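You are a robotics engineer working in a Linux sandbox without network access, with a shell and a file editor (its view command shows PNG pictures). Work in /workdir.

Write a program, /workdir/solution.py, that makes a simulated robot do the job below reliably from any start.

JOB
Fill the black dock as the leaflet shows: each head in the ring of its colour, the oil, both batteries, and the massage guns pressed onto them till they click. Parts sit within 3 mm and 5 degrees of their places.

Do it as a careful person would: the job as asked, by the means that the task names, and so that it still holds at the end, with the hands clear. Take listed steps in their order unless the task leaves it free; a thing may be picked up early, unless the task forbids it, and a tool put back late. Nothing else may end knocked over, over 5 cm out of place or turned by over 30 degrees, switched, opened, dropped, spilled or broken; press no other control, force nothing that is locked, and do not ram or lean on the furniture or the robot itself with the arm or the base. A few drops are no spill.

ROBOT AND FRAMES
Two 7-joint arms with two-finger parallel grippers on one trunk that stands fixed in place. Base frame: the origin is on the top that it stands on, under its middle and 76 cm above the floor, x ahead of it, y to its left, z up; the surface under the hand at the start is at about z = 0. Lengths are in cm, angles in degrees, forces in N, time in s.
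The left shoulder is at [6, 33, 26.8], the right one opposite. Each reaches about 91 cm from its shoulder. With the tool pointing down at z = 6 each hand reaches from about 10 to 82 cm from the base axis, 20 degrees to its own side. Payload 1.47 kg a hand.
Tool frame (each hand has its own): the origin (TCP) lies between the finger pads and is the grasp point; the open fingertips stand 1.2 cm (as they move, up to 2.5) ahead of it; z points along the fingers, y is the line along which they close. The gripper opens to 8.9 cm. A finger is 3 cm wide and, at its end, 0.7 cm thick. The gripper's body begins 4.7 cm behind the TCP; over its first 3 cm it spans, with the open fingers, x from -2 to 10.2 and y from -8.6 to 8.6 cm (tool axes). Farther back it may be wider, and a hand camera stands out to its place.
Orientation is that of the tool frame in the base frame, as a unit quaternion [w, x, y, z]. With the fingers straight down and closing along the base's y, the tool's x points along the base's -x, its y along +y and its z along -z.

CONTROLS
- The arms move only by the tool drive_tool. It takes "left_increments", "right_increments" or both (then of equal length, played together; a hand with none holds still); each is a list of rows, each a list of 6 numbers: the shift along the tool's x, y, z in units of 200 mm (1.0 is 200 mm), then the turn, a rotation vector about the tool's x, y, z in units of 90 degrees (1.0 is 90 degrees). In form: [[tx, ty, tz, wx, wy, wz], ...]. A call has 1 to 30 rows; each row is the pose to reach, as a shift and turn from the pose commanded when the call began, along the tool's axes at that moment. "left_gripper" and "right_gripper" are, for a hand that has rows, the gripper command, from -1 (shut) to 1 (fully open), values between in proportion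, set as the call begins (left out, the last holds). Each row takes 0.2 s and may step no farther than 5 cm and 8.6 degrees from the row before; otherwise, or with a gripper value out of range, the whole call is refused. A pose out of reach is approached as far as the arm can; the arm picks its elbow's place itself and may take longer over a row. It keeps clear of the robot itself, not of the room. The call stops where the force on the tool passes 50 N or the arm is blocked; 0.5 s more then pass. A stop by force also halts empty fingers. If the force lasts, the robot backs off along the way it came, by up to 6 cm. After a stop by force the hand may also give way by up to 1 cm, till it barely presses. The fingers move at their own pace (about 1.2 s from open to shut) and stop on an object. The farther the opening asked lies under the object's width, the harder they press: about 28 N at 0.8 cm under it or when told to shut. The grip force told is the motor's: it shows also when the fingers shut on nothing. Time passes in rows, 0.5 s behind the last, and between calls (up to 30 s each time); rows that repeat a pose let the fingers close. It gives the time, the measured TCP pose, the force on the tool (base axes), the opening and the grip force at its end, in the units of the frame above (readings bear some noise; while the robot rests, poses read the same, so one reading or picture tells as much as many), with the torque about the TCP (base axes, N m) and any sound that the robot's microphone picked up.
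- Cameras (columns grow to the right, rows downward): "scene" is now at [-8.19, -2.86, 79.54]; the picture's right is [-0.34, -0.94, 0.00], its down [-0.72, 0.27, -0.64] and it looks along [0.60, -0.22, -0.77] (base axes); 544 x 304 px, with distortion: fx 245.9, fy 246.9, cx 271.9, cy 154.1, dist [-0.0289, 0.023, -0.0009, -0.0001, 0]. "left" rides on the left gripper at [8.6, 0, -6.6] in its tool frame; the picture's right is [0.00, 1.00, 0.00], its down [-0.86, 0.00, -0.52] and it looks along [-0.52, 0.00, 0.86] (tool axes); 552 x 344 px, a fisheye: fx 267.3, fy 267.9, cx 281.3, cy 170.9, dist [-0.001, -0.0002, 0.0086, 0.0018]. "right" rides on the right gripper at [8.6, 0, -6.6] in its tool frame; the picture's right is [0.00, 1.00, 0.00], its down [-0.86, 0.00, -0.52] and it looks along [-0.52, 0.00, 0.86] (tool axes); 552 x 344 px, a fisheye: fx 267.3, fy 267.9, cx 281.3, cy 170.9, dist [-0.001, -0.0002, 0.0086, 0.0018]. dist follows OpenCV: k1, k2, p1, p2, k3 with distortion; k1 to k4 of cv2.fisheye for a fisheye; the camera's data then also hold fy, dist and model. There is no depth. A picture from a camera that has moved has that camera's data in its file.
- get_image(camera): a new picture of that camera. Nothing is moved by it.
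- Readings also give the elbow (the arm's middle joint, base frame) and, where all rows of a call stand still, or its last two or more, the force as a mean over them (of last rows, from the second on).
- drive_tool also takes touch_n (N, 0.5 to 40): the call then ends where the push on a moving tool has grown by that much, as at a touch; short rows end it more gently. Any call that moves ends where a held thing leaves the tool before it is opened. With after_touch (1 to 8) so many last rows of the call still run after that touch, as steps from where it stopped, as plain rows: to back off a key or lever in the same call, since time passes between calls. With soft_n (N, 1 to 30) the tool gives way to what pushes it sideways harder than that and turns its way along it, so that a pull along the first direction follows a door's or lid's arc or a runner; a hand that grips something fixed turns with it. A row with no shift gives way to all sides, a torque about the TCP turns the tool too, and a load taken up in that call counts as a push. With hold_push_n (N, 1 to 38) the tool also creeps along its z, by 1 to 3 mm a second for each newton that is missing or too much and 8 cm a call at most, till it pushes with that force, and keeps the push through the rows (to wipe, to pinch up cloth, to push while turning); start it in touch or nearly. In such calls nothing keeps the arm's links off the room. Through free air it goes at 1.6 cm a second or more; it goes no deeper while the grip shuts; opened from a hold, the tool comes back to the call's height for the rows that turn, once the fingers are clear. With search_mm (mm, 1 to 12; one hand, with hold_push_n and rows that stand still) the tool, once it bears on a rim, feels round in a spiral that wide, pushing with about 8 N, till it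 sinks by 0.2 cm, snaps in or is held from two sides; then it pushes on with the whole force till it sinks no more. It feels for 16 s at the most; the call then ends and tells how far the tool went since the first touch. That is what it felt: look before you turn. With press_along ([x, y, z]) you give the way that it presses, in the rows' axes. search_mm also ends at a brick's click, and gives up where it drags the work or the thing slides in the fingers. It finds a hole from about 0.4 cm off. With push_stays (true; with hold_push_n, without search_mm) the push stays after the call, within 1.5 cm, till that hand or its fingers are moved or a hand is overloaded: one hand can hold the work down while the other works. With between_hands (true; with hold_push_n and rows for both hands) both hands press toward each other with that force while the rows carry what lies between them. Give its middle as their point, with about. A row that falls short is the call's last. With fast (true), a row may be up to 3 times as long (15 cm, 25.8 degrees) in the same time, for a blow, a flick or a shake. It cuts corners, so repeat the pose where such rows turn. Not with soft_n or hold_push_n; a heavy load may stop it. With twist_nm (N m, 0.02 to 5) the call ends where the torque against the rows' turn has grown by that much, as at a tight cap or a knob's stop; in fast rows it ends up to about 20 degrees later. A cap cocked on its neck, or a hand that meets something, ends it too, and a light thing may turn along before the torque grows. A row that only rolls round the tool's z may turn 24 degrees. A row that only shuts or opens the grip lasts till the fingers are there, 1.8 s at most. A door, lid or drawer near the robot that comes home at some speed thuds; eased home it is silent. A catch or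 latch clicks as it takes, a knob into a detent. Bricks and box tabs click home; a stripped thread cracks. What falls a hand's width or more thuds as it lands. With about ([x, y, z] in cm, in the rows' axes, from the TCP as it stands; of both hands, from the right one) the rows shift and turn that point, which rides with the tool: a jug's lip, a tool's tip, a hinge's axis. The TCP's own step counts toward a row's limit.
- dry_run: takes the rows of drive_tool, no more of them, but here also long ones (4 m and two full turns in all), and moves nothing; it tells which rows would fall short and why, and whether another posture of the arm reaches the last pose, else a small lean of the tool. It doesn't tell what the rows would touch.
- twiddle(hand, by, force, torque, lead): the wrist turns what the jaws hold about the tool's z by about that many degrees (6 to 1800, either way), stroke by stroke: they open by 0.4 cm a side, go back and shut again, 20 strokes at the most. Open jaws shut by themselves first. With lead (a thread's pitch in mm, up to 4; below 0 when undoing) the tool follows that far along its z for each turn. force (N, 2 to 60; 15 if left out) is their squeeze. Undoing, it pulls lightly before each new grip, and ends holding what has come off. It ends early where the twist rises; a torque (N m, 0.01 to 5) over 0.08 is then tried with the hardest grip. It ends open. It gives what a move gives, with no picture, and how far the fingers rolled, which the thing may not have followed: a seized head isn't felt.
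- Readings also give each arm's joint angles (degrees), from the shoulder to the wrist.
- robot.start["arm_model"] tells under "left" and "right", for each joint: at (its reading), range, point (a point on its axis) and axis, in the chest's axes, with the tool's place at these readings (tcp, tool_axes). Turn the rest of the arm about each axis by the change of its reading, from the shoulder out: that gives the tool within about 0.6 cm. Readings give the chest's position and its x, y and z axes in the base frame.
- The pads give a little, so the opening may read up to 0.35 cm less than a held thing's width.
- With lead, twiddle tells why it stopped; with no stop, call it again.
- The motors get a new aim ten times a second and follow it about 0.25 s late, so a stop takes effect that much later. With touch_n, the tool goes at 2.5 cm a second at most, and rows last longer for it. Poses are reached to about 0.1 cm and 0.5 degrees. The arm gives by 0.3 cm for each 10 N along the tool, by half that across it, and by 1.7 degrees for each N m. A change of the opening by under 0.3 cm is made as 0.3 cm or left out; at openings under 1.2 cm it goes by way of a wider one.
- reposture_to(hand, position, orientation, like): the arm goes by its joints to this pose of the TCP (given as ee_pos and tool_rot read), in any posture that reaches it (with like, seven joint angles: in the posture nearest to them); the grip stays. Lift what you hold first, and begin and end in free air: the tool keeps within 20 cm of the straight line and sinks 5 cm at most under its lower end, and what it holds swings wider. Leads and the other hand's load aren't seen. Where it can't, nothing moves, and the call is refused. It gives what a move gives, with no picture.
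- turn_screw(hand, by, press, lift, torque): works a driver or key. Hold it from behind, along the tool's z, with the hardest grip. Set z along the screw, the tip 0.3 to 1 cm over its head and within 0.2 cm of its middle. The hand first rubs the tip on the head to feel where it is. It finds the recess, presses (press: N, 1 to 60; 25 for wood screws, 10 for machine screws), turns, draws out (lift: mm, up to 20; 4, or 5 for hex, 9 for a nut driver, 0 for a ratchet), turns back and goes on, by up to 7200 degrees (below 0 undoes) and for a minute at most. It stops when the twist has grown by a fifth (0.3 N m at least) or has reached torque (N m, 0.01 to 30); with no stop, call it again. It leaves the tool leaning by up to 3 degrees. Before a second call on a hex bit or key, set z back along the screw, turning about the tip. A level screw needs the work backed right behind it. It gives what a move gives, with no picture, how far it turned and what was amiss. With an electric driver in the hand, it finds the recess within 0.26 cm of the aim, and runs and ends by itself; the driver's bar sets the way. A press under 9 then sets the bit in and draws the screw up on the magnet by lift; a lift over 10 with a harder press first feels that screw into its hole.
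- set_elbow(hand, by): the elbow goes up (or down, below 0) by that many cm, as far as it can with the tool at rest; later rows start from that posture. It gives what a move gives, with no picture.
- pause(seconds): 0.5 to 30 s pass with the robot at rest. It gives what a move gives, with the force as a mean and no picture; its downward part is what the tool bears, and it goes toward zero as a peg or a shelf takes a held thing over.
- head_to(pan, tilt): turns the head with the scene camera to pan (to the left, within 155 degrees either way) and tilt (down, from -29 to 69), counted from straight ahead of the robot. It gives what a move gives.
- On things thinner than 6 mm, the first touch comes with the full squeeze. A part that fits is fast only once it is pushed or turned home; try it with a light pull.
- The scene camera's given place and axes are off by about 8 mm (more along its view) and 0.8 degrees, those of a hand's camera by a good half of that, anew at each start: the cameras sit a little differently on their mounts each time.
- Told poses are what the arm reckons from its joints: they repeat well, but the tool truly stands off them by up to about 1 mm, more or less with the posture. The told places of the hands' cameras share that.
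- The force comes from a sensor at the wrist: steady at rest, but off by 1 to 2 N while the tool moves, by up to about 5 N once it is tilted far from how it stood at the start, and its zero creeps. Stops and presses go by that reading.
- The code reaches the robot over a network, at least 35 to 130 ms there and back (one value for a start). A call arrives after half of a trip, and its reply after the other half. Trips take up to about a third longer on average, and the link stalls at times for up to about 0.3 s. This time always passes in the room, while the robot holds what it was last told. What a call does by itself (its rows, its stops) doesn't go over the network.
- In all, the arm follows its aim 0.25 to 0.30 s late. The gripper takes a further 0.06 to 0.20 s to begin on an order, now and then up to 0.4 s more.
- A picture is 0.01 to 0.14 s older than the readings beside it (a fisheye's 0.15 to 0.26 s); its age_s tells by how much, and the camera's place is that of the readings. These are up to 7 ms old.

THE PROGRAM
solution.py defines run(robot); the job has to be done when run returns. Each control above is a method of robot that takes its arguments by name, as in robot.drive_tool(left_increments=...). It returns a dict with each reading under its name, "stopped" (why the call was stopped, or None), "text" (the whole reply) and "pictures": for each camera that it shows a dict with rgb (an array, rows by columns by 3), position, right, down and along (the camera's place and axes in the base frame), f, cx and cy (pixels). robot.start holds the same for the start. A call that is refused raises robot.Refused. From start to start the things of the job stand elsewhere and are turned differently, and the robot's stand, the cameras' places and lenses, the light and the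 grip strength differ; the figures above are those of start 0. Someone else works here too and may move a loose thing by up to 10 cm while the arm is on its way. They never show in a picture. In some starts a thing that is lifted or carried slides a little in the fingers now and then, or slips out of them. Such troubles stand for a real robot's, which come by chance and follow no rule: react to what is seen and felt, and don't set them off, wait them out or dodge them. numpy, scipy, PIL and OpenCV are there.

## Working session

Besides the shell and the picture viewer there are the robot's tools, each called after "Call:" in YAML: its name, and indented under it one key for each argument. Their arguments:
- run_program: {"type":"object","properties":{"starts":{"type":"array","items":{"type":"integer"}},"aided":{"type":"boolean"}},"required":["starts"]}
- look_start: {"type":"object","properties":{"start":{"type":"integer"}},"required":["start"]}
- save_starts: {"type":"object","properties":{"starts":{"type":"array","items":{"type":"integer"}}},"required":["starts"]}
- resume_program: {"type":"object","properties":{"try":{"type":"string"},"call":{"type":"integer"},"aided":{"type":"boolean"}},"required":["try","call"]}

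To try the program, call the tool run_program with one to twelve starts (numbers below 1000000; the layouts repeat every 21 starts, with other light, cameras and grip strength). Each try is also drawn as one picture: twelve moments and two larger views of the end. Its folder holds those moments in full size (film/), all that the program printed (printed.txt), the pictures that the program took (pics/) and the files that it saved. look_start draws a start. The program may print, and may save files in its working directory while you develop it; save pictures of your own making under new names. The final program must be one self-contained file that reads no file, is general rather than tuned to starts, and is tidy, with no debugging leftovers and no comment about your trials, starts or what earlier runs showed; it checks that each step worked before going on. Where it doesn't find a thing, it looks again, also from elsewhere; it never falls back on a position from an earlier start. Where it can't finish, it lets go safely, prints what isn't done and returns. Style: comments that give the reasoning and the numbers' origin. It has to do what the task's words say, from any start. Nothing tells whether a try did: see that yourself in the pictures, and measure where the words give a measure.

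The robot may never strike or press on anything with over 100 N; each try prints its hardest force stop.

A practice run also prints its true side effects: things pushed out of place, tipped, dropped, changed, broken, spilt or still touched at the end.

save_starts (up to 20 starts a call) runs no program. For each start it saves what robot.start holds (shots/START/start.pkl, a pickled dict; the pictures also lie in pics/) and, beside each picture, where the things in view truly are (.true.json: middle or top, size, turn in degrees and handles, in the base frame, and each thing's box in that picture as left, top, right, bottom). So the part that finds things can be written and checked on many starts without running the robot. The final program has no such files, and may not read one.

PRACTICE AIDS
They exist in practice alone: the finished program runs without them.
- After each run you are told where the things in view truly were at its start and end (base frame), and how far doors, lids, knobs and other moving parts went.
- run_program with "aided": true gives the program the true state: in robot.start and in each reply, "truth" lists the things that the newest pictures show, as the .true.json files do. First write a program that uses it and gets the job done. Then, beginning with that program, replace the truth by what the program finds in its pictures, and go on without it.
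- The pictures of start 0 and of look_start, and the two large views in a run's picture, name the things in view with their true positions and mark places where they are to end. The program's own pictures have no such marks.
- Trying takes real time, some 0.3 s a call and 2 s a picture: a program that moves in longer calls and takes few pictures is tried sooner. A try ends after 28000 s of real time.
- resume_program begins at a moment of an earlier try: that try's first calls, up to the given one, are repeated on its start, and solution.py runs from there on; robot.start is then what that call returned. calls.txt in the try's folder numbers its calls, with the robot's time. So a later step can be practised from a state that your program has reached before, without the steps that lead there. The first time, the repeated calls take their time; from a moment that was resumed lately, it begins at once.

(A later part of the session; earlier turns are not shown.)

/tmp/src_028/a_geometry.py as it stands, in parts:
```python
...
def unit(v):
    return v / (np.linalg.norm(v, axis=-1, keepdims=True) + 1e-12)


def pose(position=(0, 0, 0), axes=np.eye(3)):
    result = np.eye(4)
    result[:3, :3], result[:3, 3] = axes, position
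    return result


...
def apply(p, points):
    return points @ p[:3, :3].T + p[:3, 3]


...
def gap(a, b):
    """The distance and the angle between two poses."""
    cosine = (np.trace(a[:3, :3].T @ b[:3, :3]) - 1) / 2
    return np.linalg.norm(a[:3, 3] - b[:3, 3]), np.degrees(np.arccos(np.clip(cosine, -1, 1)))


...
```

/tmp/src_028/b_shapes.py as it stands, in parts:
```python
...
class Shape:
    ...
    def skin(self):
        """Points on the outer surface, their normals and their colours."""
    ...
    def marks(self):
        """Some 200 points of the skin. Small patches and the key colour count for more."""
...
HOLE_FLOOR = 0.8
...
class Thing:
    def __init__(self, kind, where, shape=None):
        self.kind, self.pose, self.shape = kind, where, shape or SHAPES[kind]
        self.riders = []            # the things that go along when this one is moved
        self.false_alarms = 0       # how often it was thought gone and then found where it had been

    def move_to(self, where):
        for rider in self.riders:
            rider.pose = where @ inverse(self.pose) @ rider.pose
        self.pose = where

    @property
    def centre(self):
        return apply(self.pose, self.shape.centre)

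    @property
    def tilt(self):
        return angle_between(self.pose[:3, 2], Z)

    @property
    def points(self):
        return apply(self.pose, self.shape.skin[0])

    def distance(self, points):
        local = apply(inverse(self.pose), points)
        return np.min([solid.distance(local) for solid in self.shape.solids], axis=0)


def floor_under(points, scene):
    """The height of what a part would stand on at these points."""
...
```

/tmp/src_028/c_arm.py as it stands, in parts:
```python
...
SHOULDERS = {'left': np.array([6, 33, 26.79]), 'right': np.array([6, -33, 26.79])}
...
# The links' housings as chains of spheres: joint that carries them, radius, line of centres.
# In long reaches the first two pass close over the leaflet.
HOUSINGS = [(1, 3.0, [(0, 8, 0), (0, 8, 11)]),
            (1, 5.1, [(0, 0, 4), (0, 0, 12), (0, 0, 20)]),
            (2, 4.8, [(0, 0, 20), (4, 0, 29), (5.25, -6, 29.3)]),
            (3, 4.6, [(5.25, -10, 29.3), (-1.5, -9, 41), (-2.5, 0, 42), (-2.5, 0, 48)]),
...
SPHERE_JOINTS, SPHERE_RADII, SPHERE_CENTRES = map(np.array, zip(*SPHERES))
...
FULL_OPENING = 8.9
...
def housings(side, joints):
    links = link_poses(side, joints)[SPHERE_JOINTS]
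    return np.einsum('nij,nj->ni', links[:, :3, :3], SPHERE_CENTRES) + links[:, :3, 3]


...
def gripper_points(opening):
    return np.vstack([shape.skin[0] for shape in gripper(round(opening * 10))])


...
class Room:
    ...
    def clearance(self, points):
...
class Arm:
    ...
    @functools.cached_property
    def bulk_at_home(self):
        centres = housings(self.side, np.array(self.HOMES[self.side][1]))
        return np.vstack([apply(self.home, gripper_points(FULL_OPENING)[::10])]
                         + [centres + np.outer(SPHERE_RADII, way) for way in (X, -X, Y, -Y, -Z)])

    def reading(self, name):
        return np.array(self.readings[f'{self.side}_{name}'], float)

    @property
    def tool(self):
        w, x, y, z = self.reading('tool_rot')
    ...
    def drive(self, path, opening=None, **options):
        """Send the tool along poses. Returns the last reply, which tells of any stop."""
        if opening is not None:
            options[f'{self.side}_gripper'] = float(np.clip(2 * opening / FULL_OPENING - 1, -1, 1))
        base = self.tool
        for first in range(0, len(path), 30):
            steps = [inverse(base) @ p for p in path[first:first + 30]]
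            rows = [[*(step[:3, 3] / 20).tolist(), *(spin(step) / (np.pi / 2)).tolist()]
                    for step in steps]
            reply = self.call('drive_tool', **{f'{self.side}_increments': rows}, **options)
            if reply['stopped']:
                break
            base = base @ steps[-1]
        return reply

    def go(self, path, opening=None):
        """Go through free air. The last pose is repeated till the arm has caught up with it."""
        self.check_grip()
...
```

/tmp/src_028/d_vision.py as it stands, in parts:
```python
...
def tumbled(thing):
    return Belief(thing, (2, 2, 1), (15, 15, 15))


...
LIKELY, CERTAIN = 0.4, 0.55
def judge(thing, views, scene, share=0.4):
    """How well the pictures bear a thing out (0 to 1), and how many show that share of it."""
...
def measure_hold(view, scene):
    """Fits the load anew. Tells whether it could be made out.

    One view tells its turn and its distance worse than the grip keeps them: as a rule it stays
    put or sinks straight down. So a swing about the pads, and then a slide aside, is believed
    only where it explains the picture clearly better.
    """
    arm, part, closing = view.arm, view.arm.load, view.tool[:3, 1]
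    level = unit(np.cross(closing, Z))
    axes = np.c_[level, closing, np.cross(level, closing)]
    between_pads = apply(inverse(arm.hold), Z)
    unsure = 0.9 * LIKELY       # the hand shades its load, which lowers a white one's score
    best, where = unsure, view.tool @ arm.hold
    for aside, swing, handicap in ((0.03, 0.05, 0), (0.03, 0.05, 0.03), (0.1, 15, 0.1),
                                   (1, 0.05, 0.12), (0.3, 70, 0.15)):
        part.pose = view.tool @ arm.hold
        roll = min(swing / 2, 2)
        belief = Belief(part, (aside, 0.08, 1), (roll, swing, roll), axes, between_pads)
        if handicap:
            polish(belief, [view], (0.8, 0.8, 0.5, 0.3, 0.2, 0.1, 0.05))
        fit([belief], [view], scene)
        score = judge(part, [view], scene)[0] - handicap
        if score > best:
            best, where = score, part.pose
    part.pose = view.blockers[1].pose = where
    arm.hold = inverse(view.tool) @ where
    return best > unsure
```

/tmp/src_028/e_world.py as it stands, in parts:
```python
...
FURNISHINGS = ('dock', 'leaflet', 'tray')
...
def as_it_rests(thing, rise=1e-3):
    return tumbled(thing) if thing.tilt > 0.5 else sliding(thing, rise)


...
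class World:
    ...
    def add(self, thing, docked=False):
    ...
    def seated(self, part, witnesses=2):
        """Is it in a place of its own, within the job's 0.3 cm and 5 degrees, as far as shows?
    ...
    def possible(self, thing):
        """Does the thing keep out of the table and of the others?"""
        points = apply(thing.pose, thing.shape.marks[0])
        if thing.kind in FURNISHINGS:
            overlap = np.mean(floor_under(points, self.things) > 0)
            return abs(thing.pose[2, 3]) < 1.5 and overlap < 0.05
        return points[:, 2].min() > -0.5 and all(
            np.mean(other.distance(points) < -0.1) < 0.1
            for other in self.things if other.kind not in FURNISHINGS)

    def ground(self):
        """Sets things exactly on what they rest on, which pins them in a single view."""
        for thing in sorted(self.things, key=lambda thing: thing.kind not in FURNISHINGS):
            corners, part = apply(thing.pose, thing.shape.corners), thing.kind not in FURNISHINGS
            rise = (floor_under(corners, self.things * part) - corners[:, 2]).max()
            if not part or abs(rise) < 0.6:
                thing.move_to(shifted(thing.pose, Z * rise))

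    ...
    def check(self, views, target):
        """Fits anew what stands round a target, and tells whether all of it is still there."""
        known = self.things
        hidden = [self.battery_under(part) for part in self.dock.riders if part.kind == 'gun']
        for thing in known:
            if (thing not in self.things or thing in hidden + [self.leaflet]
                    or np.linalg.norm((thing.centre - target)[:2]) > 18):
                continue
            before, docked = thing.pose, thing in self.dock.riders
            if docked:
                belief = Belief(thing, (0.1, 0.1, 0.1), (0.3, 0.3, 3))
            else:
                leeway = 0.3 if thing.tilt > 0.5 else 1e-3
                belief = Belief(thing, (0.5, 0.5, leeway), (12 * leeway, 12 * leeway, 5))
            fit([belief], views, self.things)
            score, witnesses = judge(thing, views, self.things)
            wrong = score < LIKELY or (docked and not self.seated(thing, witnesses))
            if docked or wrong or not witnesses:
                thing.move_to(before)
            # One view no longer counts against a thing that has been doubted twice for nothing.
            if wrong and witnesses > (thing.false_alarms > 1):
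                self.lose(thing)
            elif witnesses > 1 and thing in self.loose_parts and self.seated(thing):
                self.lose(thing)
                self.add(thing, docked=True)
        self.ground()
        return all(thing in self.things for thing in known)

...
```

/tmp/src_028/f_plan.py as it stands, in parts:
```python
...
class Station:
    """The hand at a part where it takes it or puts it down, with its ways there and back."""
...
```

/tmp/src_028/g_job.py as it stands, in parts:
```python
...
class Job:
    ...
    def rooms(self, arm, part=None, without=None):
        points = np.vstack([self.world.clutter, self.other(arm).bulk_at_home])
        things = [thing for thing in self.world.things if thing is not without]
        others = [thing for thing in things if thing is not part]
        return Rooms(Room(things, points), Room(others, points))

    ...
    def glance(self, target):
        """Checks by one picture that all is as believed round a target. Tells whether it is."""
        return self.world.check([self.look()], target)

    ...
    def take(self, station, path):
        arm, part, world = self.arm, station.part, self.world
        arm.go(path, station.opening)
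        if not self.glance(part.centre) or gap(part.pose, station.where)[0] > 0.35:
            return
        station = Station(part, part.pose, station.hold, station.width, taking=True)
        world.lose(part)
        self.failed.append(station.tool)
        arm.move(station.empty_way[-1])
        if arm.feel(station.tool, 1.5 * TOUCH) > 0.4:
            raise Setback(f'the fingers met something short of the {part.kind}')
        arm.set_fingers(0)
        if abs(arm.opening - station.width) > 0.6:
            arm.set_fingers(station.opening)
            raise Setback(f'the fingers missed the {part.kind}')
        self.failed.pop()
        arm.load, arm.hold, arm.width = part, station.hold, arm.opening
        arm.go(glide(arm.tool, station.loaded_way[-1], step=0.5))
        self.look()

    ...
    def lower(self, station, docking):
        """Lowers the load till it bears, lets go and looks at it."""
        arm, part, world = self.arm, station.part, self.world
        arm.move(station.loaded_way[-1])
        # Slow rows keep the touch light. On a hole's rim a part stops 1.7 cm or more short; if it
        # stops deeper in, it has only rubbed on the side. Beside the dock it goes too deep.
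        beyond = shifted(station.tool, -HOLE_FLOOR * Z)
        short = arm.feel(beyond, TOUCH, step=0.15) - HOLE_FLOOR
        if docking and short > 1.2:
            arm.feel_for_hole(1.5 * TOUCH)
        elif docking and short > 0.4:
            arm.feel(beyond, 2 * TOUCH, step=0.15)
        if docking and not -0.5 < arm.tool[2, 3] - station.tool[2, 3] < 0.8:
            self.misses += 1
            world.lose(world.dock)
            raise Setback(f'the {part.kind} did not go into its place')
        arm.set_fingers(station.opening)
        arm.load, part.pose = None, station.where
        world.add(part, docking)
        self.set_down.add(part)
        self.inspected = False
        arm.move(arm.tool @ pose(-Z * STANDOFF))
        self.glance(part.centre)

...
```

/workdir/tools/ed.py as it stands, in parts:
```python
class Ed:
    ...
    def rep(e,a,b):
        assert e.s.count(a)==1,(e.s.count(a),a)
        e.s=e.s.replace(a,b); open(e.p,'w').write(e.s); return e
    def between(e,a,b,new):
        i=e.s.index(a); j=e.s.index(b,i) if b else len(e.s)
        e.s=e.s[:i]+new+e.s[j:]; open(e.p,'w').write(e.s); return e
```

```bash
cd /workdir; cat tools/t_holds.py; cat > /tmp/e.py <<'E'
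exec(open('/workdir/tools/ed.py').read())
c=Ed('c_arm.py')
c.rep("""# In long reaches the first two pass close over the leaflet.
HOUSINGS = [(1, 3.0, [(0, 8, 0), (0, 8, 11)]),
            (1, 5.1, [(0, 0, 4), (0, 0, 12), (0, 0, 20)]),
""","""# In long reaches the first passes close over the leaflet.
HOUSINGS = [(1, 5.6, [(0, 6, 0), (0, 6, 8), (0, 0, 9), (0, 0, 20)]),
""")
c.between("    def bulk_at_home(self):","    def reading(self",'''    def bulk_at_home(self):
        """Points round the waiting arm and its foot. The robot keeps its arms some 2 cm apart."""
        foot = SHOULDERS[self.side] - np.outer((0, 7, 14, 21), Z)
        centres = np.vstack([housings(self.side, np.array(self.HOMES[self.side][1])), foot])
        radii = np.r_[SPHERE_RADII, [7] * len(foot)] + 2
        ways = unit(np.array(list(itertools.product((-1, 0, 1), repeat=3))))
        return np.vstack([apply(self.home, gripper_points(FULL_OPENING)[::10])]
                         + [centres + np.outer(radii, way) for way in ways])

''')
c.rep("""            if reply['stopped']:
                break
            base = base @ steps[-1]
""","""            base = base @ steps[-1]
            # A call that falls short tells of no stop, but the next rows would begin elsewhere.
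            if reply['stopped'] or gap(self.tool, base)[0] > 1:
                break
""")
b=Ed('b_shapes.py')
b.rep("""    @property
    def points(self):
        return apply(self.pose, self.shape.skin[0])
""","""    @property
    def lies(self):
        \"\"\"Does it stand neither on its foot nor on its crown?\"\"\"
        return 0.5 < self.tilt < 179.5

    @property
    def points(self):
        return apply(self.pose, self.shape.skin[0])
""")
w=Ed('e_world.py')
w.rep("tumbled(thing) if thing.tilt > 0.5 else","tumbled(thing) if thing.lies else")
w.rep("leeway = 0.3 if thing.tilt > 0.5 else 1e-3","leeway = 0.3 if thing.lies else 1e-3")
w.between("        points = apply(thing.pose, thing.shape.marks[0])\n","    def ground(self)",'''        points = apply(thing.pose, thing.shape.marks[0])
        floors = floor_under(points, self.things)
        if thing.kind in FURNISHINGS:
            return abs(thing.pose[2, 3]) < 1.5 and np.mean(floors > 0) < 0.05
        return (points[:, 2] - np.minimum(floors, HOLE_FLOOR)).min() > -0.5 and all(
            np.mean(other.distance(points) < -0.1) < 0.1
            for other in self.things if other.kind not in FURNISHINGS)

''')
w.rep("""            wrong = score < LIKELY or (docked and not self.seated(thing, witnesses))
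""","""            wrong = (score < (CERTAIN if docked and witnesses > 1 else LIKELY)
                     or (docked and not self.seated(thing, witnesses)))
""")
g=Ed('g_job.py')
g.rep("""        if not self.glance(part.centre) or gap(part.pose, station.where)[0] > 0.35:
            return
        station = Station(part, part.pose, station.hold, station.width, taking=True)
""","""        if not self.glance(part.centre):
            return
        # The plan holds if the part is off by no more than the gaps round the hand allow.
        shift = gap(part.pose, station.where)[0]
        station = Station(part, part.pose, station.hold, station.width, taking=True)
        if shift > max(station.clearance(self.rooms(arm, part).others), 0.35):
            return
""")
g.rep("""        world.add(part, docking)
        self.set_down""","""        if not part.lies:                   # one that is laid down may roll, so it is sought anew
            world.add(part, docking)
        self.set_down""")
v=Ed('d_vision.py')
v.rep("""    only where it explains the picture clearly better.
""","""    only where it explains the picture clearly better; far better for a head, which is too light
    to swing by itself and whose shaded flank hardly shows over the dock.
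""")
v.rep("""        score = judge(part, [view], scene)[0] - handicap
""","""        score = judge(part, [view], scene)[0] - handicap * (3 if swing + aside > 1 and light else 1)
""")
E
cat tools/ed.py
```

```text
"""measure_hold over all saved in-hand views: errors against the truth."""
exec(open('/workdir/tools/dev.py').read())
import collections
def views(pats,kinds=None):
    for d in sorted(x for p in pats for x in glob.glob('/workdir/runs/%s*'%p)):
        run=os.path.basename(d)
        for f in sorted(glob.glob(d+'/p_*.pkl')):
            n=int(f[-7:-4]); D=pickle.load(open(f,'rb'))
            if n<6 or (D['load'] and (not kinds or D['load'] in kinds)):
                v=loadn(run,n)
                if v.arm.load: v.run=run; yield v
def err(v):
    t=v.arm.load; c=[u for u in v.d['truth'] if kind_of(u['name'])==t.kind]
    if not c: return None
    u=min(c,key=lambda u:np.linalg.norm(np.array(u['centre'])-t.centre))
    return np.linalg.norm(t.centre-u['centre']),abs(t.tilt-u.get('tilt',0))
if __name__=='__main__':
    R=collections.defaultdict(list)
    for v in views(sys.argv[1].split(','),sys.argv[2:]):
        e0=err(v); s0=judge(v.arm.load,[v],v.things)[0]
        ok=measure_hold(v,v.things); e=err(v); s=judge(v.arm.load,[v],v.things)[0]
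        if e is None: continue
        R[v.arm.load.kind].append((*e,s))
        if e[0]>.4 or e[1]>5 or not ok: print(v.run,v.n,v.arm.load.kind,'before %.2f %.0f s%.2f'%(*e0,s0),'after %.2f %.0f s%.2f'%(*e,s),ok,flush=True)
    for k,r in R.items():
        r=np.array(r); print(k,len(r),'pos',np.percentile(r[:,0],[50,90,100]),'tilt',np.percentile(r[:,1],[50,90,100]),'score',np.percentile(r[:,2],[0,10,50]))
class Ed:
    def __init__(e,p): e.p='/workdir/src/'+p; e.s=open(e.p).read()
    def rep(e,a,b):
        assert e.s.count(a)==1,(e.s.count(a),a)
        e.s=e.s.replace(a,b); open(e.p,'w').write(e.s); return e
    def between(e,a,b,new):
        i=e.s.index(a); j=e.s.index(b,i) if b else len(e.s)
        e.s=e.s[:i]+new+e.s[j:]; open(e.p,'w').write(e.s); return e
```

```bash
cd /workdir; cat /tmp/e.py; ls src tools; wc -l src/*.py
```

```text
exec(open('/workdir/tools/ed.py').read())
c=Ed('c_arm.py')
c.rep("""# In long reaches the first two pass close over the leaflet.
HOUSINGS = [(1, 3.0, [(0, 8, 0), (0, 8, 11)]),
            (1, 5.1, [(0, 0, 4), (0, 0, 12), (0, 0, 20)]),
""","""# In long reaches the first passes close over the leaflet.
HOUSINGS = [(1, 5.6, [(0, 6, 0), (0, 6, 8), (0, 0, 9), (0, 0, 20)]),
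""")
c.between("    def bulk_at_home(self):","    def reading(self",'''    def bulk_at_home(self):
        """Points round the waiting arm and its foot. The robot keeps its arms some 2 cm apart."""
        foot = SHOULDERS[self.side] - np.outer((0, 7, 14, 21), Z)
        centres = np.vstack([housings(self.side, np.array(self.HOMES[self.side][1])), foot])
        radii = np.r_[SPHERE_RADII, [7] * len(foot)] + 2
        ways = unit(np.array(list(itertools.product((-1, 0, 1), repeat=3))))
        return np.vstack([apply(self.home, gripper_points(FULL_OPENING)[::10])]
                         + [centres + np.outer(radii, way) for way in ways])

''')
c.rep("""            if reply['stopped']:
                break
            base = base @ steps[-1]
""","""            base = base @ steps[-1]
            # A call that falls short tells of no stop, but the next rows would begin elsewhere.
            if reply['stopped'] or gap(self.tool, base)[0] > 1:
                break
""")
b=Ed('b_shapes.py')
b.rep("""    @property
    def points(self):
        return apply(self.pose, self.shape.skin[0])
""","""    @property
    def lies(self):
        \"\"\"Does it stand neither on its foot nor on its crown?\"\"\"
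        return 0.5 < self.tilt < 179.5

    @property
    def points(self):
        return apply(self.pose, self.shape.skin[0])
""")
w=Ed('e_world.py')
w.rep("tumbled(thing) if thing.tilt > 0.5 else","tumbled(thing) if thing.lies else")
w.rep("leeway = 0.3 if thing.tilt > 0.5 else 1e-3","leeway = 0.3 if thing.lies else 1e-3")
w.between("        points = apply(thing.pose, thing.shape.marks[0])\n","    def ground(self)",'''        points = apply(thing.pose, thing.shape.marks[0])
        floors = floor_under(points, self.things)
        if thing.kind in FURNISHINGS:
            return abs(thing.pose[2, 3]) < 1.5 and np.mean(floors > 0) < 0.05
        return (points[:, 2] - np.minimum(floors, HOLE_FLOOR)).min() > -0.5 and all(
            np.mean(other.distance(points) < -0.1) < 0.1
            for other in self.things if other.kind not in FURNISHINGS)

''')
w.rep("""            wrong = score < LIKELY or (docked and not self.seated(thing, witnesses))
""","""            wrong = (score < (CERTAIN if docked and witnesses > 1 else LIKELY)
                     or (docked and not self.seated(thing, witnesses)))
""")
g=Ed('g_job.py')
g.rep("""        if not self.glance(part.centre) or gap(part.pose, station.where)[0] > 0.35:
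            return
        station = Station(part, part.pose, station.hold, station.width, taking=True)
""","""        if not self.glance(part.centre):
            return
        # The plan holds if the part is off by no more than the gaps round the hand allow.
        shift = gap(part.pose, station.where)[0]
        station = Station(part, part.pose, station.hold, station.width, taking=True)
        if shift > max(station.clearance(self.rooms(arm, part).others), 0.35):
            return
""")
g.rep("""        world.add(part, docking)
        self.set_down""","""        if not part.lies:                   # one that is laid down may roll, so it is sought anew
            world.add(part, docking)
        self.set_down""")
v=Ed('d_vision.py')
v.rep("""    only where it explains the picture clearly better.
""","""    only where it explains the picture clearly better; far better for a head, which is too light
    to swing by itself and whose shaded flank hardly shows over the dock.
""")
v.rep("""        score = judge(part, [view], scene)[0] - handicap
""","""        score = judge(part, [view], scene)[0] - handicap * (3 if swing + aside > 1 and light else 1)
""")
src:
a_geometry.py
b_shapes.py
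c_arm.py
d_vision.py
e_world.py
f_plan.py
g_job.py

tools:
base.py
build.sh
collect.py
dev.py
e1.py
e2.py
e3.py
ed.py
laid.py
lay.py
lg.sh
meas.py
mont.py
moves.py
pk.py
rect.py
shapefit.py
shapefit2.py
shapes0.py
sim.py
slides.py
t1.py
t_fix.py
t_hold.py
t_hold2.py
t_holds.py
t_lab.py
t_leaf.py
t_lying.py
t_plan.py
t_put.py
t_put2.py
t_put3.py
t_rings.py
t_search.py
topview.py
vis0.py
wrap.py
wrong.py
  146 src/a_geometry.py
  207 src/b_shapes.py
  325 src/c_arm.py
  436 src/d_vision.py
  214 src/e_world.py
  211 src/f_plan.py
  449 src/g_job.py
 1988 total
```

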